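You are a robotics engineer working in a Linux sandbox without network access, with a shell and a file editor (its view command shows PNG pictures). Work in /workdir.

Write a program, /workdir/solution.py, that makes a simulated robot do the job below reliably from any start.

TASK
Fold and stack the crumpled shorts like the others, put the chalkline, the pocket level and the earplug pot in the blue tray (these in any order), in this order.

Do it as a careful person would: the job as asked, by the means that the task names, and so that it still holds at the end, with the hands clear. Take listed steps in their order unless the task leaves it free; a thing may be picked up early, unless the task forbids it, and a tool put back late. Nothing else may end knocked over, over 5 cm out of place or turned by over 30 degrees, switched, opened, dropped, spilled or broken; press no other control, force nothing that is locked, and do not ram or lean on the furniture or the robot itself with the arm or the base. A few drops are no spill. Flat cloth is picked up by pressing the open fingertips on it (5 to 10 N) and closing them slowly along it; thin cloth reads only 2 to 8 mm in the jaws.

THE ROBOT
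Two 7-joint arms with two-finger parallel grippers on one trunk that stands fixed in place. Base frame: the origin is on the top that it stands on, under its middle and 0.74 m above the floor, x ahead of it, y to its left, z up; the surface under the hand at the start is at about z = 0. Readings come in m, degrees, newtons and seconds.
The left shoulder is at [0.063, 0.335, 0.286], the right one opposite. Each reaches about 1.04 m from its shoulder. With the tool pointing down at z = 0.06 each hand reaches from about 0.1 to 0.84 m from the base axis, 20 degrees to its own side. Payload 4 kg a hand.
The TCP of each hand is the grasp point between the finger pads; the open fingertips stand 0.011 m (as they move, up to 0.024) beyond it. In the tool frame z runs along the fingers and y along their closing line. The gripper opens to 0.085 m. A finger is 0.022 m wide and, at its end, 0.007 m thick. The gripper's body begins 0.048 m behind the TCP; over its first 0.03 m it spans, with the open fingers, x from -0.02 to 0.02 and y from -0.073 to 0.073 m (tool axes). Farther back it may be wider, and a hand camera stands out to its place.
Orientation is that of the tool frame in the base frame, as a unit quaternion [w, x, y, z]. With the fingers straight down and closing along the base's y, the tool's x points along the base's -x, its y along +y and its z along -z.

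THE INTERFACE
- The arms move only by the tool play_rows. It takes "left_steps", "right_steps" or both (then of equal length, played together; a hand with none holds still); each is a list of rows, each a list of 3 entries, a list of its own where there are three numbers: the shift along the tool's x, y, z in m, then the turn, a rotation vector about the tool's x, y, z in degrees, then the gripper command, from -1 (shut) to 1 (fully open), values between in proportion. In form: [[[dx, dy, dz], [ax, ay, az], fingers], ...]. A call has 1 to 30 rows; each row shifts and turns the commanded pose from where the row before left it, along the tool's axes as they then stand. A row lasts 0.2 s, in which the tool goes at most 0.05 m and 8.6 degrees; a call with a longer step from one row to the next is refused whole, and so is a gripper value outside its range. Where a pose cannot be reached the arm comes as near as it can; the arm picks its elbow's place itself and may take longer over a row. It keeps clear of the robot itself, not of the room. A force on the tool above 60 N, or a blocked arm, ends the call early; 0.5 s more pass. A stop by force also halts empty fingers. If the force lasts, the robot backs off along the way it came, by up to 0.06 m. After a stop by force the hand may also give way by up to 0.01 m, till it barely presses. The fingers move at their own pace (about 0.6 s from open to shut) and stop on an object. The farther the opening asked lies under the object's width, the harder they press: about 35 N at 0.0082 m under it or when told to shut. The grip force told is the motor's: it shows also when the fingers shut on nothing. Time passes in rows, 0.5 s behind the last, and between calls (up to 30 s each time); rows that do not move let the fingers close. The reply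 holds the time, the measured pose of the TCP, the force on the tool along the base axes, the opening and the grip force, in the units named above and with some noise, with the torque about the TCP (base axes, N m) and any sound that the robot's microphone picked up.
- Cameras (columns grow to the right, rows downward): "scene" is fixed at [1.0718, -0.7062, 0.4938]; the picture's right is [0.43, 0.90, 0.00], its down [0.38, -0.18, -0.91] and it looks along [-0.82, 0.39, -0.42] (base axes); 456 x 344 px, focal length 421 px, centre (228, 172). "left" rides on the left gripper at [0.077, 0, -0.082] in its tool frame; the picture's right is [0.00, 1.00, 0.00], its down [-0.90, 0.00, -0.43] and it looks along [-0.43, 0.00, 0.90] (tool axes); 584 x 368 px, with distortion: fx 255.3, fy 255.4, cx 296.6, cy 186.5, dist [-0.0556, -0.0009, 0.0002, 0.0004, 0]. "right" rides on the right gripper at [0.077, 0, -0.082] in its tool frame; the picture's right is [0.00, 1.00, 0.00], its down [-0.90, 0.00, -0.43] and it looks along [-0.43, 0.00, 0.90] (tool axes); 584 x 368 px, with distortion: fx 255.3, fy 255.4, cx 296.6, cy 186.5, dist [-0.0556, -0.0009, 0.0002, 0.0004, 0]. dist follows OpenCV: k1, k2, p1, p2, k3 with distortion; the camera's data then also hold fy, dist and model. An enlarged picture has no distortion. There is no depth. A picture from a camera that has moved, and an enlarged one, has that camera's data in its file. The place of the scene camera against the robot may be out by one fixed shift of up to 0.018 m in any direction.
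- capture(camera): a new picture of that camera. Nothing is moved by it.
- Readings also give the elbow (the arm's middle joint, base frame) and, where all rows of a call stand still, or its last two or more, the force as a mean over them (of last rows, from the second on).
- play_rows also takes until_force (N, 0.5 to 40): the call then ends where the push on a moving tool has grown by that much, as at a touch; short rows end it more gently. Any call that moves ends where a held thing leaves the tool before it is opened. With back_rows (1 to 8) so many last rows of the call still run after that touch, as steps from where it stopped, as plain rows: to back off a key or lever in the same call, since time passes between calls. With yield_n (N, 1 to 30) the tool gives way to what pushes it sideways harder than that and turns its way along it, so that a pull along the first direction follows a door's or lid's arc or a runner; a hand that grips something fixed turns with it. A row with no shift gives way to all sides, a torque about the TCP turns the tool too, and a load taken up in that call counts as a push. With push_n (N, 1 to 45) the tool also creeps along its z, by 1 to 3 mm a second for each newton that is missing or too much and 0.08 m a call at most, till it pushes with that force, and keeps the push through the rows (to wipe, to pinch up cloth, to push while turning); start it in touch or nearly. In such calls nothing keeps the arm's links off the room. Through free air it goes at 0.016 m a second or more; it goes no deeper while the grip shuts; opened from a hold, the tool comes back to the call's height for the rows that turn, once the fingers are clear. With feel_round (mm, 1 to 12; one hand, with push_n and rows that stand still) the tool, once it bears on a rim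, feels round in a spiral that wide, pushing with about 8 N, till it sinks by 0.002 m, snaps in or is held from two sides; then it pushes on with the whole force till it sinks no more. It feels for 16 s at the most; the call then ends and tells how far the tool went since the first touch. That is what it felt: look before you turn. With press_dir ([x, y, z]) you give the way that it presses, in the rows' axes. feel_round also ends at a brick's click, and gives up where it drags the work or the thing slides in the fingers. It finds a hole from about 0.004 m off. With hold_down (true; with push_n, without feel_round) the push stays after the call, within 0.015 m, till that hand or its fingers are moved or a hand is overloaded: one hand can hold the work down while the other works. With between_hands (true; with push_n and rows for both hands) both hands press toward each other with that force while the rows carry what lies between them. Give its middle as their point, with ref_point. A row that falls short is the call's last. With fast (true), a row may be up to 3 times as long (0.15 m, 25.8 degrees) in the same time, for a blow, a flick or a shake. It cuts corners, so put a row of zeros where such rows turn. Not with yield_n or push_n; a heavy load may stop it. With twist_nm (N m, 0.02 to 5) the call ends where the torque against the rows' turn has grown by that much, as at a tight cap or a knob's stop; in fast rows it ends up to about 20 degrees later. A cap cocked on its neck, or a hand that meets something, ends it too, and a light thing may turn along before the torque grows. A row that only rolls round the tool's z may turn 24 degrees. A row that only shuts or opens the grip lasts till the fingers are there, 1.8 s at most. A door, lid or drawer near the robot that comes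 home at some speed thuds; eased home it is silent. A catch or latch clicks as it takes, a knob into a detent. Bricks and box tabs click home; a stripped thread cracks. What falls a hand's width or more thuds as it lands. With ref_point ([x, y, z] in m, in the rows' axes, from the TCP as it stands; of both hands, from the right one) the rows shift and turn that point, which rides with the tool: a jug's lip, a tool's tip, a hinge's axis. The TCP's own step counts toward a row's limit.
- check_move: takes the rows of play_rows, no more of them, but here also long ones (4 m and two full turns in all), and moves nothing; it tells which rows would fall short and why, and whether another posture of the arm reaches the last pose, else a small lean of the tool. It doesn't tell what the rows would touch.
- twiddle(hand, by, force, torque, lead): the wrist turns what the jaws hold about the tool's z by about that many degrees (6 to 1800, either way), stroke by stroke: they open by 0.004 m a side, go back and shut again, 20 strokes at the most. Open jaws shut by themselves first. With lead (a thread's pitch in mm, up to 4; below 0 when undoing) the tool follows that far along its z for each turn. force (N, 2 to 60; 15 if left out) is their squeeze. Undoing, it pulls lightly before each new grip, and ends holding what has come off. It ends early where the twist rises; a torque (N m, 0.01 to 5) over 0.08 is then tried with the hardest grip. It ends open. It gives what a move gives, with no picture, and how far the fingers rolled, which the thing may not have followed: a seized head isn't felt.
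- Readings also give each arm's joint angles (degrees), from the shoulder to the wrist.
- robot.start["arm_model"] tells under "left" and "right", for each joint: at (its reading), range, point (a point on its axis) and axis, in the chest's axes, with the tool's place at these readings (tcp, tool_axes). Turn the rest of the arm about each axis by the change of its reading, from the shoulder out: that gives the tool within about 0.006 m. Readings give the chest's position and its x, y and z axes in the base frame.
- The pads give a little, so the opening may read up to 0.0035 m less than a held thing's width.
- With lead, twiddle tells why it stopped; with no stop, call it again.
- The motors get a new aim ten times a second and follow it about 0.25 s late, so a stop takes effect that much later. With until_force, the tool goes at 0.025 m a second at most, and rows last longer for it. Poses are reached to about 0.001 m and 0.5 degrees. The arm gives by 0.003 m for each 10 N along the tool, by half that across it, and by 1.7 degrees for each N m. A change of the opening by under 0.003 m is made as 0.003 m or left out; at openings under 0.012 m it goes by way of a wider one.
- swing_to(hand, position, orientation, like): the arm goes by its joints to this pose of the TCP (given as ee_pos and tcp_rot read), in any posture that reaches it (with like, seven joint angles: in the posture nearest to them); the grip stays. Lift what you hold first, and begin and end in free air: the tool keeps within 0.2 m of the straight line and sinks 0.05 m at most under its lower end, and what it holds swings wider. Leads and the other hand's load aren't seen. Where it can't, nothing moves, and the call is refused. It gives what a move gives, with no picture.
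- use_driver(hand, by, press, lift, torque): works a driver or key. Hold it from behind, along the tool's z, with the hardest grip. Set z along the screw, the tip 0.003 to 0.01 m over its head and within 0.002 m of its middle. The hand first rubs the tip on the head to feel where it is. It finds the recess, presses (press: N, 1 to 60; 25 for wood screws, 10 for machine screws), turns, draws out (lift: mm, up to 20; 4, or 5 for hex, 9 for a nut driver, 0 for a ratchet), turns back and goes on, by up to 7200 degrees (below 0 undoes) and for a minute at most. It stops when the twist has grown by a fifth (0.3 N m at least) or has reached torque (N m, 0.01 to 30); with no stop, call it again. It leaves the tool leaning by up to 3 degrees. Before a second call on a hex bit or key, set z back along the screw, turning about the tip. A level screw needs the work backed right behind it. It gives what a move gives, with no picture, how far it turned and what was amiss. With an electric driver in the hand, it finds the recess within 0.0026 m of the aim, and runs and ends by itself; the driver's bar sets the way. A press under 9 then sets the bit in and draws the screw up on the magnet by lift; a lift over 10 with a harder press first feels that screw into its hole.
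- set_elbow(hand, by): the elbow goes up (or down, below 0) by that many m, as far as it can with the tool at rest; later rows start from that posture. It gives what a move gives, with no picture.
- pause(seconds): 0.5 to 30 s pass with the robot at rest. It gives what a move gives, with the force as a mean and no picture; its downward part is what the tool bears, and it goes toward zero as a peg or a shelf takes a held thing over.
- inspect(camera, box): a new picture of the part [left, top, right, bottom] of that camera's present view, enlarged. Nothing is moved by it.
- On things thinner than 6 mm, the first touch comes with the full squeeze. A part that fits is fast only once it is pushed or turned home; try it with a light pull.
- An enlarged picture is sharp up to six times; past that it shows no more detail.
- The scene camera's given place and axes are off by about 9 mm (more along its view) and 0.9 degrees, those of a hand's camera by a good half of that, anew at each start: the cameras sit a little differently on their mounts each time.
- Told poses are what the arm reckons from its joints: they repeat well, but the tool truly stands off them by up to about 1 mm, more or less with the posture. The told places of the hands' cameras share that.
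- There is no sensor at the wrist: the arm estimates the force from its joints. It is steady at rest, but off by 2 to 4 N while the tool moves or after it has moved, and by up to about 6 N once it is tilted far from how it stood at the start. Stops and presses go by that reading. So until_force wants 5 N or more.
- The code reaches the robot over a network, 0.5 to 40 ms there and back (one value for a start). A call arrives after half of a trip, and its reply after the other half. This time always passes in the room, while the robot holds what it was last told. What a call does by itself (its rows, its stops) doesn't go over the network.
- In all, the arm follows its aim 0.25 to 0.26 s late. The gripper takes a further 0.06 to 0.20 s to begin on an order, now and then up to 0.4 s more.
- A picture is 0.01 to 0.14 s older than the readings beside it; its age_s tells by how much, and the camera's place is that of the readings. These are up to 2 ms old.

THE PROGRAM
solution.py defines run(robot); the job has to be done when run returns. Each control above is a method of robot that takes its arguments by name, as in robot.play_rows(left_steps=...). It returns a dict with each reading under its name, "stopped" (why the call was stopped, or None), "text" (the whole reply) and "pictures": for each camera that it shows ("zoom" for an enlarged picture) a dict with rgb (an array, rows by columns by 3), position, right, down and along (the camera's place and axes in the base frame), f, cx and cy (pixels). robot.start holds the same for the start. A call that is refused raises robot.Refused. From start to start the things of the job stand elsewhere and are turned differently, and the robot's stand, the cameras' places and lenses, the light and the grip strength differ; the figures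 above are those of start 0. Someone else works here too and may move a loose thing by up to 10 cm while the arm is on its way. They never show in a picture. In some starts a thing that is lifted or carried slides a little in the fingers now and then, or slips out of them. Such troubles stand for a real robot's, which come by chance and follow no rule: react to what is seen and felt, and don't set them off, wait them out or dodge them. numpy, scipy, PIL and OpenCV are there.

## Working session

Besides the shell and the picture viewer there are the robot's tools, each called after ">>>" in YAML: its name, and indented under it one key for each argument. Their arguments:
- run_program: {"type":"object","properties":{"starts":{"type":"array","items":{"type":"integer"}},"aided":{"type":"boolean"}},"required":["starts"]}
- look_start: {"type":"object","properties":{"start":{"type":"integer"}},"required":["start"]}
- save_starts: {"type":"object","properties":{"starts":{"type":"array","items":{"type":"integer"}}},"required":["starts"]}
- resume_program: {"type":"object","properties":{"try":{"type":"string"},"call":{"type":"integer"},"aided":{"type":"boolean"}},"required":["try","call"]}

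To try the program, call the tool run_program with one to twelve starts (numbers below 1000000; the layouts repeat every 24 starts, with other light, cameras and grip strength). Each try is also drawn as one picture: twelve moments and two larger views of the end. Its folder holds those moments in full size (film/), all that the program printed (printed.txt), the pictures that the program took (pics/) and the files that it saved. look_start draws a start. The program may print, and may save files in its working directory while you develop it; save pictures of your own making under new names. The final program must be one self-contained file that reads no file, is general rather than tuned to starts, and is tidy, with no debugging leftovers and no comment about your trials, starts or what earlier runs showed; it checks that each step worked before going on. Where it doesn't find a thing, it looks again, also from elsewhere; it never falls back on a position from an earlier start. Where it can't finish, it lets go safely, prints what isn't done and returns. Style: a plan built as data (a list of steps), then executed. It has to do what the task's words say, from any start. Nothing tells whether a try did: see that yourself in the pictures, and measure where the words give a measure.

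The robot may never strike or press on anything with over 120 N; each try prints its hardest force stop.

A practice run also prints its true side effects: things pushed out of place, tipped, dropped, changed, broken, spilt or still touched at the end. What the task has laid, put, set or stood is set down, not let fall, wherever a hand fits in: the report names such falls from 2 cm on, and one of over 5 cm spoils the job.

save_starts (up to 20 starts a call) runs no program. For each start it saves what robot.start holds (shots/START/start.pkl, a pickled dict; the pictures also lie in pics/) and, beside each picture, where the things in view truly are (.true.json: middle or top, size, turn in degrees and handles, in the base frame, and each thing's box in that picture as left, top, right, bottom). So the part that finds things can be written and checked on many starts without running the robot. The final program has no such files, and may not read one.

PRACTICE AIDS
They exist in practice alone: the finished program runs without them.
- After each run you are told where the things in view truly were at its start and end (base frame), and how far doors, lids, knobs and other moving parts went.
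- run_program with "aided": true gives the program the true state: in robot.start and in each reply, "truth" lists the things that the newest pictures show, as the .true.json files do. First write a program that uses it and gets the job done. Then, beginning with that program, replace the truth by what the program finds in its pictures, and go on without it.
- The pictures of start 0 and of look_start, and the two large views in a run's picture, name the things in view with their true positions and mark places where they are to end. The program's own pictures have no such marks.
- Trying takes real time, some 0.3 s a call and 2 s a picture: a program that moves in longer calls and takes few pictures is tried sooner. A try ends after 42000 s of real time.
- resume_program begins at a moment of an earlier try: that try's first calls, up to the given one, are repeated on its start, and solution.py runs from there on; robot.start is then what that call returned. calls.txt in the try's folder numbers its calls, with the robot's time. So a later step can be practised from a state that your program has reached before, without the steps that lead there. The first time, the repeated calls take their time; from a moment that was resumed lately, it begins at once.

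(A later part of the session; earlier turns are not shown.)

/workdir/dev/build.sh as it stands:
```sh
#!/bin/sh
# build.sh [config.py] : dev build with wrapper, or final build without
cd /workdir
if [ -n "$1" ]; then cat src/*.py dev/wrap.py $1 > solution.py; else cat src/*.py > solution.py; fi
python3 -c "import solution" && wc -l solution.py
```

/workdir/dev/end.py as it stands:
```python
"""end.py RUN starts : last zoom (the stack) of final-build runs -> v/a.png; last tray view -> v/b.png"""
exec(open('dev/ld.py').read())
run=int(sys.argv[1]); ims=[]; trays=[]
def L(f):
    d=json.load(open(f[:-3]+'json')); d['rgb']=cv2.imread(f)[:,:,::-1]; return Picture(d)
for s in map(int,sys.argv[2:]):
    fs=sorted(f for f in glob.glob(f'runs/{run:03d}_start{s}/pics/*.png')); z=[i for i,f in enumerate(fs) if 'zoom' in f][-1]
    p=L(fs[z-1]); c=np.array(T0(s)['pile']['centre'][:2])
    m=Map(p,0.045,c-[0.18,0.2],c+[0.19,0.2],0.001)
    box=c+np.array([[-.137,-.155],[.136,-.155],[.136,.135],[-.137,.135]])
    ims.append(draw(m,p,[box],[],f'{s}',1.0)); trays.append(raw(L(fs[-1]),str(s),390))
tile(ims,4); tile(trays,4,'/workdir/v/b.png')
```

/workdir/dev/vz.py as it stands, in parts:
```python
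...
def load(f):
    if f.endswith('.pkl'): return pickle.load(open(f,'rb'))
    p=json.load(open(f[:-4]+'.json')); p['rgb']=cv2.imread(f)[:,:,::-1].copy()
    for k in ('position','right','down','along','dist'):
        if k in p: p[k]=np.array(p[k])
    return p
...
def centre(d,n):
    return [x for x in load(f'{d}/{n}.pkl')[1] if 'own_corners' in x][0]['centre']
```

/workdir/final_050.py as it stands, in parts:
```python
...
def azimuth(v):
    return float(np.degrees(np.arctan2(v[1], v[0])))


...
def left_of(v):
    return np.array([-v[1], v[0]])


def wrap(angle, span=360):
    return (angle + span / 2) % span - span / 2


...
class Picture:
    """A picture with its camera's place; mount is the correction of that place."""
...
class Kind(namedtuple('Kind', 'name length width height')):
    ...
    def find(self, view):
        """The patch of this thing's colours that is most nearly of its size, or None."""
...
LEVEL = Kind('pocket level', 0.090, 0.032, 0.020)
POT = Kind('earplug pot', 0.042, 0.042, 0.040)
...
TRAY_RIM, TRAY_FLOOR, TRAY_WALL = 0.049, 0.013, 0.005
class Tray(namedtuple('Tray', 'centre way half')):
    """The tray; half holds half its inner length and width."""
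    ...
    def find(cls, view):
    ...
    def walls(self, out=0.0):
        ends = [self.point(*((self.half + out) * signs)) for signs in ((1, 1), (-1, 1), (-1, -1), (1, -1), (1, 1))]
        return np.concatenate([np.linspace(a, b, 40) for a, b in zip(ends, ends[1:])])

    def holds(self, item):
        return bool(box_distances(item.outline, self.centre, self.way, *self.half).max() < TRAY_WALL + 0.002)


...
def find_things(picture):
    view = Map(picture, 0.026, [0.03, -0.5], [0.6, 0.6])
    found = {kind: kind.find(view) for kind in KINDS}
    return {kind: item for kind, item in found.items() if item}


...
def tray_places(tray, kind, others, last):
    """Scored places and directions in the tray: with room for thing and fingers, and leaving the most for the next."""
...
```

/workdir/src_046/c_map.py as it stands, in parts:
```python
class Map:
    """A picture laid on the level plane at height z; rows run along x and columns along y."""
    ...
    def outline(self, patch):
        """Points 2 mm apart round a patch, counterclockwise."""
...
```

View /workdir/runs/049_start13/film.png

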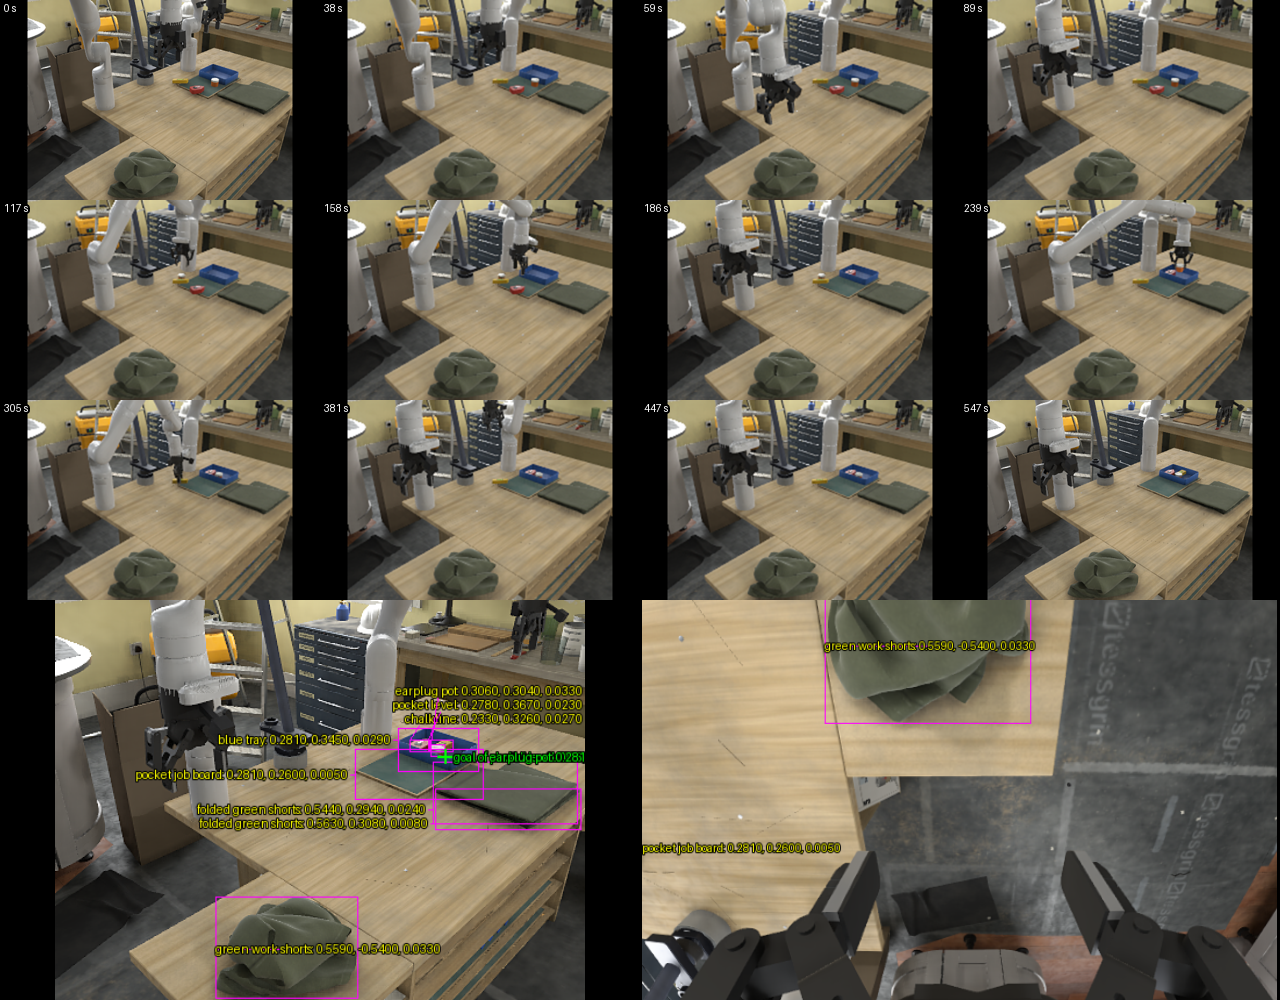

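```bash
cd /workdir && cat > dev/tp.py <<'EOF'
import sys, pickle, cv2, numpy as np
sys.path.insert(0,'/workdir')
from final_050 import *
from types import SimpleNamespace as NS
run_='runs/049_start13/p/'
out=[]
for tag in ['020_left_see_tray','027_left_see_tray','039_left_see_tray','044_left_check_tray-see_tray']:
    p,truth,mount,n=pickle.load(open(run_+tag+'.pkl','rb')); p['rgb']=cv2.imdecode(p['rgb'],-1)
    pic=Picture(p,mount)
    tray=Tray.find(Map(pic,TRAY_RIM,np.array([-.1,-.05]),np.array([.68,.75])))
    items=find_things(pic)
    print(tag,tray.centre.round(3),round(azimuth(tray.way)),tray.half.round(3),{k.name:(i.centre.round(3).tolist(), i.way is not None and round(azimuth(i.way))) for k,i in items.items()})
    v=Map(pic,0.035,tray.centre-0.11,tray.centre+0.11,0.0005)
    img=np.clip(v.rgb,0,255).astype('u1').copy() if hasattr(v,'rgb') else None
    def px(P):
        d=np.linalg.norm(v.xy[None,::4,::4]-P[:,None,None],axis=3).reshape(len(P),-1).argmin(1)
        r,c=np.unravel_index(d,v.xy[::4,::4].shape[:2]); return np.c_[c*4,r*4]
    for P,col in [(tray.walls(),(255,255,0))]+[(i.outline[::3],(0,255,0)) for i in items.values() if tray.holds(i)]:
        for q in px(P): cv2.circle(img,tuple(map(int,q)),1,col,-1)
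    for kind in (POT,LEVEL):
        if kind in items and tray.holds(items[kind]): continue
        others=[i.outline for k,i in items.items() if k is not kind]
        pl=tray_places(tray,kind,others,last=(POT in items and tray.holds(items[POT])))
        print(kind.name,[(round(s,2),sp.round(3).tolist(),round(azimuth(w))) for s,sp,w in pl[:4]])
        for ww in (0,90):
            print('  best at',ww,[(round(s,2),sp.round(3).tolist()) for s,sp,w in pl if abs(wrap(2*(azimuth(w)-ww)))<40][:1])
        s,sp,w=pl[0]
        for hl,hw in ((kind.length/2,kind.width/2),(0.012,kind.width/2+0.02)):
            cv2.polylines(img,[px(np.array([sp+a*hl*w+b*hw*left_of(w) for a,b in ((1,1),(1,-1),(-1,-1),(-1,1))])).astype('i4')],True,(255,0,255),1)
        break
    out.append(img)
cv2.imwrite('v/a.png',np.vstack([np.hstack(out[:2]),np.hstack(out[2:])])[...,::-1])
EOF
python3 dev/tp.py; sed -n 1,60p src/c_map.py | head -30
```

```text
020_left_see_tray [0.28  0.342] 180 [0.089 0.069] {'chalkline': ([0.235, 0.324], 89), 'pocket level': ([0.167, 0.131], -152)}
earplug pot [(np.float64(1.87), [0.274, 0.382], -90), (np.float64(1.85), [0.278, 0.374], -120), (np.float64(1.85), [0.282, 0.382], -90), (np.float64(1.84), [0.326, 0.302], -90)]
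  best at 0 [(np.float64(1.81), [0.338, 0.318])]
  best at 90 [(np.float64(1.87), [0.274, 0.382])]
027_left_see_tray [0.279 0.342] 180 [0.088 0.069] {'chalkline': ([0.235, 0.324], 90), 'pocket level': ([0.166, 0.131], -154), 'earplug pot': ([0.307, 0.305], False)}
pocket level [(np.float64(1.51), [0.309, 0.37], 180), (np.float64(1.49), [0.313, 0.37], 180), (np.float64(1.49), [0.305, 0.37], 180), (np.float64(1.47), [0.309, 0.374], 180)]
  best at 0 [(np.float64(1.51), [0.309, 0.37])]
  best at 90 [(np.float64(-0.0), [0.337, 0.366])]
039_left_see_tray [0.28  0.342] 180 [0.089 0.069] {'chalkline': ([0.235, 0.324], 89), 'pocket level': ([0.163, 0.127], -144), 'earplug pot': ([0.307, 0.302], False)}
pocket level [(np.float64(1.51), [0.31, 0.37], 180), (np.float64(1.5), [0.314, 0.37], 180), (np.float64(1.49), [0.306, 0.37], 180), (np.float64(1.48), [0.31, 0.362], 180)]
  best at 0 [(np.float64(1.51), [0.31, 0.37])]
  best at 90 [(np.float64(0.15), [0.338, 0.362])]
044_left_check_tray-see_tray [0.281 0.342] 0 [0.088 0.069] {'chalkline': ([0.233, 0.321], 92), 'pocket level': ([0.276, 0.364], 91), 'earplug pot': ([0.306, 0.301], False)}


class Map:
    """A picture laid on the level plane at height z; rows run along x and columns along y."""

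    def __init__(self, picture, z, low, high, step=0.002):
        self.picture, self.low, self.step, self.z = picture, np.asarray(low, float), step, z
        x, y = np.meshgrid(*(np.arange(a, b, step) for a, b in zip(low, high)), indexing='ij')
        self.xy = np.stack([x, y], -1)
        col, row = (a.astype('f4') for a in picture.pixels(np.stack([x, y, np.full_like(x, z)], -1)))
        self.seen = cv2.remap(picture.unhidden(), col, row, cv2.INTER_NEAREST) > 0
        logs = np.log(cv2.remap(picture.rgb, col, row, cv2.INTER_LINEAR) + 2.0)
        self.light = logs.mean(-1)
        logs = cv2.remap(picture.logs - picture.wood, col, row, cv2.INTER_LINEAR)
        self.red, self.blue, self.bright = logs[..., 0] - logs[..., 1], logs[..., 2] - logs[..., 1], logs[..., 1]

    def sample(self, layer, points):
        cells = (np.asarray(points, float) - self.low) / self.step
        return ndi.map_coordinates(layer.astype('f4'), np.moveaxis(cells, -1, 0), order=1)

    def inside(self, polygon, margin=0.0):
        cells = np.round((np.asarray(polygon) - self.low) / self.step)[:, ::-1].astype('i4')
        mask = cv2.fillPoly(np.zeros(self.seen.shape, 'u1'), [cells], 1)
        return cv2.distanceTransform(1 - mask, cv2.DIST_L2, 5) * self.step <= margin

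    def wood(self):
        return self.seen & (np.abs(self.red - 0.03) < 0.115) & (np.abs(self.blue + 0.04) < 0.2) & (self.bright > -0.9)

    def cloth(self):
        """Where it is greener than the wood nearby, which sunlight reddens as it does the cloth."""Traceback (most recent call last):
  File "/workdir/dev/tp.py", line 32, in <module>
    cv2.imwrite('v/a.png',np.vstack([np.hstack(out[:2]),np.hstack(out[2:])])[...,::-1])
    ~~~~~~~~~~~^^^^^^^^^^^^^^^^^^^^^^^^^^^^^^^^^^^^^^^^^^^^^^^^^^^^^^^^^^^^^^^^^^^^^^^^
cv2.error: OpenCV(4.12.0) :-1: error: (-5:Bad argument) in function 'imwrite'
> Overload resolution failed:
>  - img data type = object is not supported
>  - Expected Ptr<cv::UMat> for argument 'img'
```

View /workdir/v/a.png

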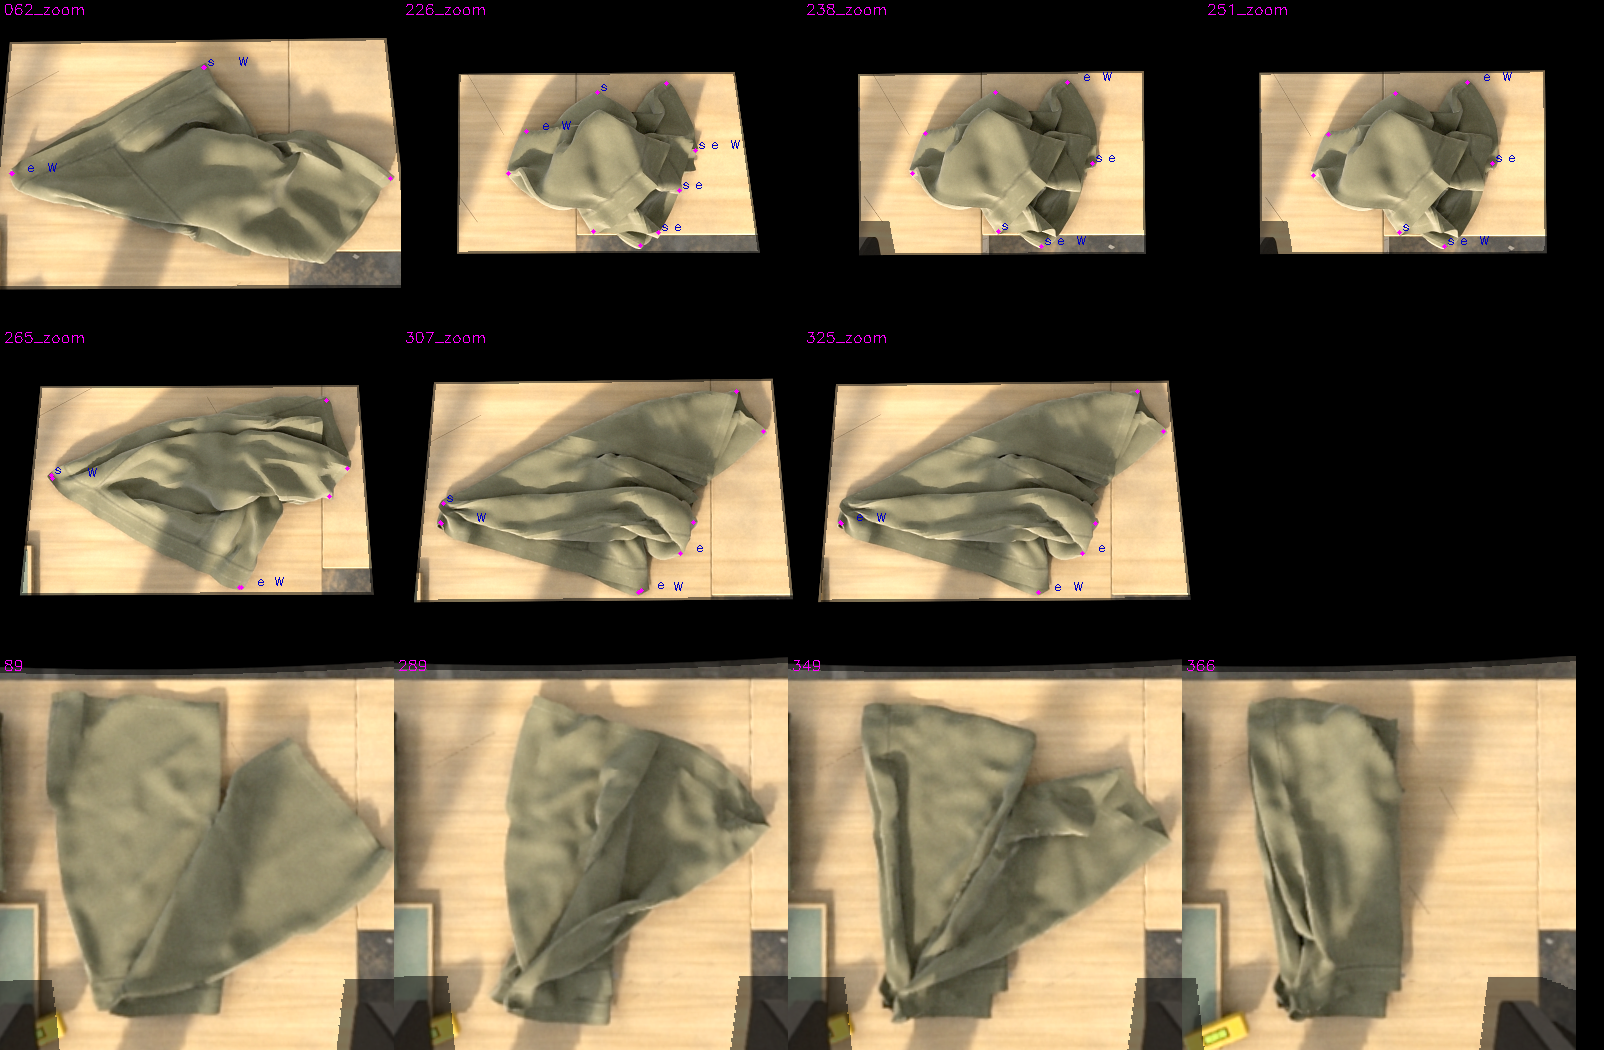

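```bash
cd /workdir && dev/build.sh && cmp solution.py final_050.py && cp -r src src_050
```

```text
1397 solution.py
```

>>> run_program:
  starts: [119,120,121,122,123,124,125,126,127,128,129,130]

```text
start 119: the program ran to its end; ended at 418 s after 194 calls; force stops 0; side effects: none; picture: runs/050_start119/film.png
truly, at the start (base frame, m): green work shorts middle [0.549, -0.577, 0.033], its own corners (two of the hem, then the upper outer ends) [[0.601, -0.579, 0.001], [0.581, -0.462, 0.001], [0.472, -0.464, 0.003], [0.465, -0.615, 0.003]], the middle of its top edge [0.522, -0.502, 0.001], 18% lying open; chalkline middle [0.259, 0.177, 0.023], turned 89.0 degrees; blue tray top [0.265, 0.337, 0.013], turned 2.0 degrees; pocket level middle [0.295, 0.085, 0.019], turned 156.0 degrees; earplug pot middle [0.34, 0.17, 0.029], turned 2.0 degrees; pocket job board middle [0.269, 0.252, 0.005], turned 2.0 degrees; folded green shorts middle [0.544, 0.294, 0.024], turned 91.0 degrees; blue tray middle [0.265, 0.337, 0.029], turned 2.0 degrees; folded green shorts middle [0.563, 0.308, 0.008], turned 89.0 degrees
truly, at the end (base frame, m): green work shorts middle [0.562, 0.266, 0.043], its own corners (two of the hem, then the upper outer ends) [[0.476, 0.43, 0.039], [0.499, 0.413, 0.033], [0.423, 0.305, 0.057], [0.41, 0.304, 0.045]], the middle of its top edge [0.43, 0.136, 0.045], 30% lying open; chalkline middle [0.226, 0.32, 0.027], turned 92.0 degrees; blue tray top [0.265, 0.337, 0.013], turned 2.0 degrees; pocket level middle [0.295, 0.369, 0.023], turned -178.0 degrees; earplug pot middle [0.302, 0.309, 0.033], turned 5.0 degrees; blue tray middle [0.265, 0.337, 0.029], turned 2.0 degrees; folded green shorts middle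 [0.544, 0.294, 0.024], turned 91.0 degrees; folded green shorts middle [0.563, 0.308, 0.008], turned 89.0 degrees; pocket job board middle [0.269, 0.252, 0.005], turned 2.0 degrees

start 120: the program ran to its end; ended at 435 s after 179 calls; force stops 0; side effects: none; picture: runs/050_start120/film.png
truly, at the start (base frame, m): green work shorts middle [0.526, -0.709, 0.033], its own corners (two of the hem, then the upper outer ends) [[0.579, -0.704, 0.001], [0.544, -0.591, 0.001], [0.436, -0.606, 0.003], [0.447, -0.757, 0.003]], the middle of its top edge [0.49, -0.638, 0.001], 18% lying open; chalkline middle [0.224, -0.023, 0.023], turned -97.0 degrees; pocket level middle [0.129, -0.033, 0.019], turned 173.0 degrees; earplug pot middle [0.106, 0.038, 0.025], turned 72.0 degrees; folded green shorts middle [0.494, 0.144, 0.024], turned 91.0 degrees; folded green shorts middle [0.513, 0.158, 0.008], turned 89.0 degrees
truly, at the end (base frame, m): green work shorts middle [0.505, 0.116, 0.043], its own corners (two of the hem, then the upper outer ends) [[0.431, 0.277, 0.047], [0.452, 0.265, 0.033], [0.357, 0.162, 0.06], [0.356, 0.158, 0.041]], the middle of its top edge [0.366, -0.007, 0.05], 30% lying open; chalkline middle [0.187, 0.213, 0.027], turned -90.0 degrees; blue tray top [0.23, 0.195, 0.013], turned 0.0 degrees; pocket level middle [0.269, 0.227, 0.023], turned -180.0 degrees; earplug pot middle [0.266, 0.169, 0.033], turned 102.0 degrees

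start 121: the program ran to its end; ended at 403 s after 174 calls; force stops 0; side effects: none; picture: runs/050_start121/film.png
truly, at the start (base frame, m): green work shorts middle [0.576, -0.66, 0.033], its own corners (two of the hem, then the upper outer ends) [[0.624, -0.681, 0.001], [0.649, -0.566, 0.001], [0.548, -0.525, 0.003], [0.484, -0.663, 0.003]], the middle of its top edge [0.58, -0.58, 0.001], 18% lying open; chalkline middle [0.164, 0.099, 0.023], turned 167.0 degrees; blue tray top [0.269, 0.237, 0.013], turned 1.0 degrees; pocket level middle [0.277, 0.002, 0.019], turned 71.0 degrees; earplug pot middle [0.201, -0.002, 0.029], turned -107.0 degrees; folded green shorts middle [0.544, 0.194, 0.024], turned 91.0 degrees; folded green shorts middle [0.563, 0.208, 0.008], turned 89.0 degrees; pocket job board middle [0.27, 0.152, 0.005], turned 1.0 degrees
truly, at the end (base frame, m): green work shorts middle [0.556, 0.168, 0.043], its own corners (two of the hem, then the upper outer ends) [[0.486, 0.334, 0.035], [0.5, 0.317, 0.033], [0.415, 0.216, 0.051], [0.411, 0.226, 0.046]], the middle of its top edge [0.414, 0.051, 0.041], 30% lying open; chalkline middle [0.23, 0.257, 0.027], turned 90.0 degrees; blue tray top [0.269, 0.237, 0.013], turned 1.0 degrees; pocket level middle [0.311, 0.203, 0.023], turned 0.0 degrees; earplug pot middle [0.308, 0.268, 0.033], turned -106.0 degrees; blue tray middle [0.269, 0.237, 0.029], turned 1.0 degrees

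start 122: the program ran to its end; ended at 459 s after 195 calls; force stops 0; side effects: none; picture: runs/050_start122/film.png
truly, at the start (base frame, m): green work shorts middle [0.557, -0.561, 0.033], its own corners (two of the hem, then the upper outer ends) [[0.608, -0.552, 0.001], [0.564, -0.442, 0.001], [0.458, -0.466, 0.003], [0.482, -0.615, 0.003]], the middle of its top edge [0.515, -0.493, 0.001], 18% lying open; chalkline middle [0.211, 0.199, 0.023], turned 2.0 degrees; blue tray top [0.265, 0.331, 0.013], turned -4.0 degrees; pocket level middle [0.254, 0.082, 0.019], turned 32.0 degrees; earplug pot middle [0.163, 0.108, 0.029], turned 93.0 degrees; folded green shorts middle [0.544, 0.293, 0.024], turned 91.0 degrees; folded green shorts middle [0.563, 0.308, 0.008], turned 89.0 degrees; pocket job board middle [0.259, 0.246, 0.005], turned -4.0 degrees; blue tray middle [0.265, 0.331, 0.029], turned -4.0 degrees
truly, at the end (base frame, m): green work shorts middle [0.555, 0.271, 0.042], its own corners (two of the hem, then the upper outer ends) [[0.481, 0.442, 0.033], [0.514, 0.425, 0.033], [0.418, 0.312, 0.057], [0.411, 0.317, 0.043]], the middle of its top edge [0.415, 0.153, 0.036], 31% lying open; chalkline middle [0.223, 0.338, 0.027], turned 87.0 degrees; blue tray top [0.265, 0.331, 0.013], turned -4.0 degrees; pocket level middle [0.297, 0.296, 0.023], turned -4.0 degrees; earplug pot middle [0.301, 0.357, 0.033], turned 96.0 degrees; blue tray middle [0.265, 0.331, 0.029], turned -4.0 degrees; folded green shorts middle [0.544, 0.293, 0.024], turned 91.0 degrees; folded green shorts middle [0.563, 0.308, 0.008], turned 89.0 degrees

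start 123: the program ran to its end; ended at 396 s after 174 calls; force stops 0; side effects: none; picture: runs/050_start123/film.png
truly, at the start (base frame, m): green work shorts middle [0.568, -0.73, 0.033], its own corners (two of the hem, then the upper outer ends) [[0.62, -0.727, 0.001], [0.589, -0.613, 0.001], [0.481, -0.624, 0.003], [0.487, -0.775, 0.003]], the middle of its top edge [0.534, -0.658, 0.001], 18% lying open; chalkline middle [0.169, 0.01, 0.023], turned 25.0 degrees; blue tray top [0.272, 0.138, 0.013], turned -1.0 degrees; pocket level middle [0.216, -0.11, 0.019], turned 117.0 degrees; earplug pot middle [0.336, -0.033, 0.029], turned -1.0 degrees; folded green shorts middle [0.544, 0.1, 0.024], turned 90.0 degrees; folded green shorts middle [0.564, 0.114, 0.008], turned 87.0 degrees; pocket job board middle [0.27, 0.053, 0.005], turned -1.0 degrees; blue tray middle [0.272, 0.138, 0.029], turned -1.0 degrees
truly, at the end (base frame, m): green work shorts middle [0.558, 0.073, 0.042], its own corners (two of the hem, then the upper outer ends) [[0.479, 0.245, 0.042], [0.491, 0.226, 0.033], [0.424, 0.113, 0.055], [0.414, 0.124, 0.048]], the middle of its top edge [0.423, -0.046, 0.044], 30% lying open; chalkline middle [0.23, 0.157, 0.027], turned 88.0 degrees; blue tray top [0.272, 0.138, 0.013], turned -1.0 degrees; pocket level middle [0.305, 0.103, 0.023], turned 179.0 degrees; earplug pot middle [0.312, 0.167, 0.033], turned -2.0 degrees

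start 124: the program ran to its end; ended at 421 s after 176 calls; force stops 0; side effects: none; picture: runs/050_start124/film.png
truly, at the start (base frame, m): green work shorts middle [0.566, -0.799, 0.033], its own corners (two of the hem, then the upper outer ends) [[0.618, -0.787, 0.001], [0.568, -0.68, 0.001], [0.463, -0.708, 0.003], [0.495, -0.857, 0.003]], the middle of its top edge [0.521, -0.733, 0.001], 18% lying open; chalkline middle [0.232, -0.094, 0.023], turned 8.0 degrees; blue tray top [0.272, 0.042, 0.013], turned 2.0 degrees; pocket level middle [0.254, -0.212, 0.019], turned -82.0 degrees; earplug pot middle [0.318, -0.1, 0.029], turned 151.0 degrees; folded green shorts middle [0.544, -0.006, 0.024], turned 91.0 degrees; folded green shorts middle [0.563, 0.008, 0.008], turned 89.0 degrees; blue tray middle [0.272, 0.042, 0.029], turned 2.0 degrees; pocket job board middle [0.274, -0.043, 0.005], turned 2.0 degrees
truly, at the end (base frame, m): green work shorts middle [0.554, -0.034, 0.043], its own corners (two of the hem, then the upper outer ends) [[0.482, 0.14, 0.035], [0.491, 0.109, 0.033], [0.416, 0.015, 0.061], [0.405, 0.019, 0.046]], the middle of its top edge [0.411, -0.153, 0.044], 30% lying open; chalkline middle [0.313, 0.023, 0.027], turned 91.0 degrees; blue tray top [0.272, 0.042, 0.013], turned 2.0 degrees; pocket level middle [0.237, 0.069, 0.023], turned 2.0 degrees; earplug pot middle [0.236, 0.005, 0.033], turned 152.0 degrees

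start 125: the program ran to its end; ended at 382 s after 175 calls; force stops 0; side effects: none; picture: runs/050_start125/film.png
truly, at the start (base frame, m): green work shorts middle [0.576, -0.529, 0.033], its own corners (two of the hem, then the upper outer ends) [[0.629, -0.53, 0.001], [0.606, -0.414, 0.001], [0.497, -0.417, 0.003], [0.492, -0.568, 0.003]], the middle of its top edge [0.548, -0.454, 0.001], 18% lying open; chalkline middle [0.236, 0.243, 0.023], turned -22.0 degrees; blue tray top [0.269, 0.374, 0.013], turned -5.0 degrees; pocket level middle [0.177, 0.138, 0.019], turned -171.0 degrees; earplug pot middle [0.323, 0.199, 0.029], turned -5.0 degrees; folded green shorts middle [0.544, 0.294, 0.024], turned 91.0 degrees; folded green shorts middle [0.563, 0.308, 0.008], turned 89.0 degrees; pocket job board middle [0.262, 0.289, 0.005], turned -5.0 degrees; blue tray middle [0.269, 0.374, 0.029], turned -5.0 degrees
truly, at the end (base frame, m): green work shorts middle [0.561, 0.262, 0.042], its own corners (two of the hem, then the upper outer ends) [[0.486, 0.425, 0.041], [0.499, 0.419, 0.033], [0.415, 0.303, 0.048], [0.41, 0.293, 0.041]], the middle of its top edge [0.427, 0.133, 0.054], 30% lying open; chalkline middle [0.23, 0.385, 0.027], turned -94.0 degrees; blue tray top [0.269, 0.374, 0.013], turned -5.0 degrees; pocket level middle [0.301, 0.338, 0.023], turned 176.0 degrees; earplug pot middle [0.309, 0.392, 0.033], turned -9.0 degrees; blue tray middle [0.269, 0.374, 0.029], turned -5.0 degrees; folded green shorts middle [0.544, 0.294, 0.024], turned 91.0 degrees; folded green shorts middle [0.563, 0.308, 0.008], turned 89.0 degrees; pocket job board middle [0.262, 0.289, 0.005], turned -5.0 degrees

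start 126: the program ran to its end; ended at 397 s after 176 calls; force stops 0; side effects: none; picture: runs/050_start126/film.png
truly, at the start (base frame, m): green work shorts middle [0.561, -0.472, 0.033], its own corners (two of the hem, then the upper outer ends) [[0.613, -0.47, 0.001], [0.583, -0.355, 0.001], [0.474, -0.365, 0.003], [0.48, -0.517, 0.003]], the middle of its top edge [0.528, -0.4, 0.001], 18% lying open; chalkline middle [0.236, 0.21, 0.023], turned 6.0 degrees; blue tray top [0.28, 0.345, 0.013], turned 0.0 degrees; pocket level middle [0.179, 0.133, 0.019], turned -158.0 degrees; earplug pot middle [0.327, 0.192, 0.029], turned 77.0 degrees; folded green shorts middle [0.544, 0.294, 0.024], turned 91.0 degrees; folded green shorts middle [0.563, 0.308, 0.008], turned 89.0 degrees; pocket job board middle [0.28, 0.26, 0.005], turned 0.0 degrees; blue tray middle [0.28, 0.345, 0.029], turned 0.0 degrees
truly, at the end (base frame, m): green work shorts middle [0.561, 0.261, 0.042], its own corners (two of the hem, then the upper outer ends) [[0.486, 0.423, 0.039], [0.506, 0.402, 0.033], [0.419, 0.295, 0.053], [0.408, 0.306, 0.046]], the middle of its top edge [0.422, 0.134, 0.046], 31% lying open; chalkline middle [0.239, 0.325, 0.027], turned 91.0 degrees; blue tray top [0.28, 0.345, 0.013], turned 0.0 degrees; pocket level middle [0.316, 0.318, 0.023], turned -180.0 degrees; earplug pot middle [0.303, 0.366, 0.033], turned 77.0 degrees; blue tray middle [0.28, 0.345, 0.029], turned 0.0 degrees; folded green shorts middle [0.544, 0.294, 0.024], turned 91.0 degrees; folded green shorts middle [0.563, 0.308, 0.008], turned 89.0 degrees; pocket job board middle [0.28, 0.26, 0.005], turned 0.0 degrees

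start 127: the program ran to its end; ended at 424 s after 192 calls; force stops 0; side effects: none; picture: runs/050_start127/film.png
truly, at the start (base frame, m): green work shorts middle [0.499, -0.502, 0.033], its own corners (two of the hem, then the upper outer ends) [[0.549, -0.519, 0.001], [0.563, -0.402, 0.001], [0.459, -0.371, 0.003], [0.407, -0.514, 0.003]], the middle of its top edge [0.495, -0.422, 0.001], 18% lying open; chalkline middle [0.193, 0.239, 0.023], turned -97.0 degrees; blue tray top [0.26, 0.388, 0.013], turned -3.0 degrees; pocket level middle [0.218, 0.136, 0.019], turned -141.0 degrees; earplug pot middle [0.32, 0.215, 0.029], turned -3.0 degrees; folded green shorts middle [0.548, 0.335, 0.024], turned 91.0 degrees; folded green shorts middle [0.567, 0.35, 0.008], turned 88.0 degrees; pocket job board middle [0.256, 0.303, 0.005], turned -3.0 degrees; blue tray middle [0.26, 0.388, 0.029], turned -3.0 degrees
truly, at the end (base frame, m): green work shorts middle [0.561, 0.315, 0.043], its own corners (two of the hem, then the upper outer ends) [[0.492, 0.48, 0.045], [0.507, 0.462, 0.033], [0.426, 0.367, 0.057], [0.411, 0.367, 0.045]], the middle of its top edge [0.417, 0.2, 0.048], 30% lying open; chalkline middle [0.219, 0.393, 0.027], turned -92.0 degrees; blue tray top [0.26, 0.388, 0.013], turned -3.0 degrees; pocket level middle [0.301, 0.417, 0.023], turned 178.0 degrees; earplug pot middle [0.293, 0.359, 0.033], turned -6.0 degrees; blue tray middle [0.26, 0.388, 0.029], turned -3.0 degrees; folded green shorts middle [0.548, 0.335, 0.024], turned 91.0 degrees; folded green shorts middle [0.567, 0.35, 0.008], turned 88.0 degrees; pocket job board middle [0.256, 0.303, 0.005], turned -3.0 degrees

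start 128: the program ran to its end; ended at 424 s after 195 calls; force stops 0; side effects: none; picture: runs/050_start128/film.png
truly, at the start (base frame, m): green work shorts middle [0.561, -0.752, 0.033], its own corners (two of the hem, then the upper outer ends) [[0.61, -0.773, 0.001], [0.633, -0.656, 0.001], [0.531, -0.618, 0.003], [0.469, -0.757, 0.003]], the middle of its top edge [0.564, -0.672, 0.001], 18% lying open; chalkline middle [0.184, -0.009, 0.023], turned -29.0 degrees; blue tray top [0.224, 0.145, 0.013], turned 10.0 degrees; pocket level middle [0.289, -0.098, 0.019], turned 137.0 degrees; earplug pot middle [0.32, -0.011, 0.029], turned 10.0 degrees; folded green shorts middle [0.54, 0.101, 0.024], turned 90.0 degrees; folded green shorts middle [0.559, 0.115, 0.008], turned 88.0 degrees; pocket job board middle [0.239, 0.061, 0.005], turned 10.0 degrees
truly, at the end (base frame, m): green work shorts middle [0.554, 0.073, 0.042], its own corners (two of the hem, then the upper outer ends) [[0.493, 0.236, 0.034], [0.508, 0.216, 0.033], [0.407, 0.112, 0.064], [0.395, 0.124, 0.039]], the middle of its top edge [0.405, -0.046, 0.039], 31% lying open; chalkline middle [0.27, 0.131, 0.027], turned -80.0 degrees; blue tray top [0.224, 0.145, 0.013], turned 10.0 degrees; pocket level middle [0.187, 0.166, 0.023], turned -170.0 degrees; earplug pot middle [0.198, 0.107, 0.033], turned 21.0 degrees

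start 129: the program ran to its end; ended at 398 s after 178 calls; force stops 0; side effects: none; picture: runs/050_start129/film.png
truly, at the start (base frame, m): green work shorts middle [0.497, -0.78, 0.033], its own corners (two of the hem, then the upper outer ends) [[0.547, -0.795, 0.001], [0.556, -0.677, 0.001], [0.45, -0.651, 0.003], [0.406, -0.796, 0.003]], the middle of its top edge [0.489, -0.701, 0.001], 18% lying open; chalkline middle [0.199, -0.014, 0.023], turned 14.0 degrees; pocket level middle [0.196, -0.097, 0.019], turned 18.0 degrees; earplug pot middle [0.315, -0.033, 0.029], turned 8.0 degrees; folded green shorts middle [0.544, 0.094, 0.024], turned 91.0 degrees; folded green shorts middle [0.563, 0.108, 0.008], turned 89.0 degrees; pocket job board middle [0.236, 0.042, 0.005], turned 8.0 degrees
truly, at the end (base frame, m): green work shorts middle [0.555, 0.065, 0.042], its own corners (two of the hem, then the upper outer ends) [[0.483, 0.243, 0.035], [0.506, 0.21, 0.034], [0.408, 0.09, 0.055], [0.398, 0.1, 0.043]], the middle of its top edge [0.426, -0.072, 0.04], 31% lying open; chalkline middle [0.269, 0.111, 0.027], turned 98.0 degrees; blue tray top [0.225, 0.126, 0.013], turned 8.0 degrees; pocket level middle [0.195, 0.087, 0.023], turned 8.0 degrees; earplug pot middle [0.191, 0.147, 0.033], turned 18.0 degrees

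start 130: the program ran to its end; ended at 406 s after 179 calls; force stops 0; side effects: none; picture: runs/050_start130/film.png
truly, at the start (base frame, m): green work shorts middle [0.491, -0.586, 0.033], its own corners (two of the hem, then the upper outer ends) [[0.543, -0.598, 0.001], [0.543, -0.479, 0.001], [0.436, -0.461, 0.003], [0.402, -0.608, 0.003]], the middle of its top edge [0.478, -0.508, 0.001], 18% lying open; chalkline middle [0.219, 0.193, 0.023], turned 9.0 degrees; blue tray top [0.256, 0.33, 0.013], turned 3.0 degrees; pocket level middle [0.214, 0.086, 0.019], turned 64.0 degrees; earplug pot middle [0.333, 0.163, 0.029], turned 3.0 degrees; folded green shorts middle [0.542, 0.288, 0.024], turned 91.0 degrees; folded green shorts middle [0.561, 0.303, 0.008], turned 88.0 degrees; pocket job board middle [0.26, 0.245, 0.005], turned 3.0 degrees; blue tray middle [0.256, 0.33, 0.029], turned 3.0 degrees
truly, at the end (base frame, m): green work shorts middle [0.556, 0.262, 0.043], its own corners (two of the hem, then the upper outer ends) [[0.476, 0.439, 0.037], [0.504, 0.408, 0.034], [0.415, 0.286, 0.057], [0.405, 0.298, 0.047]], the middle of its top edge [0.424, 0.132, 0.042], 30% lying open; chalkline middle [0.297, 0.313, 0.027], turned 93.0 degrees; blue tray top [0.256, 0.33, 0.013], turned 3.0 degrees; pocket level middle [0.218, 0.294, 0.023], turned 3.0 degrees; earplug pot middle [0.219, 0.352, 0.033], turned 7.0 degrees; blue tray middle [0.256, 0.33, 0.029], turned 3.0 degrees; folded green shorts middle [0.542, 0.288, 0.024], turned 91.0 degrees; folded green shorts middle [0.561, 0.303, 0.008], turned 88.0 degrees
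```

```bash
cd /workdir; cat runs/050_start1*/printed.txt; S="119 120 121 122 123 124 125 126 127 128 129 130"; python3 dev/neat.py 050 $S; python3 dev/end.py 050 $S; cat dev/neat.py
```

```text
start  waist  fold  centre  open | d_length d_width | out of hull | seam
 119      0      5      3     -7 |      6     -4 |     10 | 0.14
 120      7     -1      5      1 |      5      6 |     12 | 0.14
 121      2      2      3      4 |      4      7 |      8 | 0.13
 122      2      2      1      6 |      4      8 |     15 | 0.11
 123     -0      0      1      0 |     -0      1 |     12 | 0.15
 124      4     -3      3     -2 |      1      1 |      7 | 0.14
 125      1      2      9     -3 |      3      6 |      9 | 0.11
 126      4      3      6     -5 |      7      1 |     12 | 0.14
 127      1      5      0      0 |      6      1 |      6 | 0.16
 128     10      4      5     -1 |     14      4 |     10 | 0.13
 129     10      0     12      4 |     10     16 |     12 | 0.11
 130      6      1      5      2 |      7      7 |     14 | 0.12
"""neat.py RUN starts : the stack's edges against the pile's edges before stacking, in mm (+ = beyond the pile)"""
exec(open('dev/ld.py').read())
run=int(sys.argv[1])
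def L(f,m=np.zeros(6)):
    d=json.load(open(f[:-3]+'json')); d['rgb']=np.ascontiguousarray(cv2.imread(f)[:,:,::-1]); return Picture(d,m)
print('start  waist  fold  centre  open | d_length d_width | out of hull | seam')
for s in map(int,sys.argv[2:]):
    fs=sorted(glob.glob(f'runs/{run:03d}_start{s}/pics/*.png'))[3:]
    left=[f for f in fs if 'left' in f]
    mount=fit_mount([L(f) for f in left[:5]])
    z=[i for i,f in enumerate(fs) if 'zoom' in f][-1]
    c=np.array(T0(s)['pile']['centre'][:2])
    pile=next(min(p,key=lambda q:dist(q.outline.mean(0),c)) for f in [f for f in fs[:z-1] if 'left' in f][::-1] if L(f,mount).eye[2]>0.4 and (p:=find_piles(L(f,mount))))
    mid=pile.outline.mean(0); pic=L(fs[z-1],mount)
    view=Map(pic,PILE_TOP+0.01,mid-0.3,mid+0.3)
    patch=[p for p in view.patches(view.cloth(),0.03) if view.sample(p,[mid])[0]>0.5][0]
    out=view.outline(patch)
    A=np.array([pile.away,left_of(pile.away)]).T
    a,b=(out-pile.corner)@A,(pile.outline-pile.corner)@A
    lo=lambda v:np.percentile(v,1.5); hi=lambda v:v.max()
    e=np.array([lo(b[:,0])-lo(a[:,0]),hi(a[:,0])-hi(b[:,0]),b[:,1].min()-a[:,1].min(),hi(a[:,1])-hi(b[:,1])])*1000
    hull=cv2.convexHull((pile.outline*1000).astype('f4'))
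    sides=out[(pile.corner-out)@pile.away<CROSS_FOLD-0.025]
    so=max(-cv2.pointPolygonTest(hull,p.tolist(),True) for p in sides*1000)
    top=Map(L(fs[z],mount),PILE_TOP+0.025,pile.outline.min(0),pile.outline.max(0),0.001)
    fold=pile.corner+np.arange(0.16,0.02,-0.002)[:,None]*left_of(pile.away)
    seam=max(seam_along(top,fold-(CROSS_FOLD+m)*pile.away) for m in (0,0.012))
    print(f'{s:4d} '+' '.join(f'{x:6.0f}' for x in e)+f' | {e[0]+e[1]:6.0f} {e[2]+e[3]:6.0f} | {so:6.0f} | {seam:.2f}')
```

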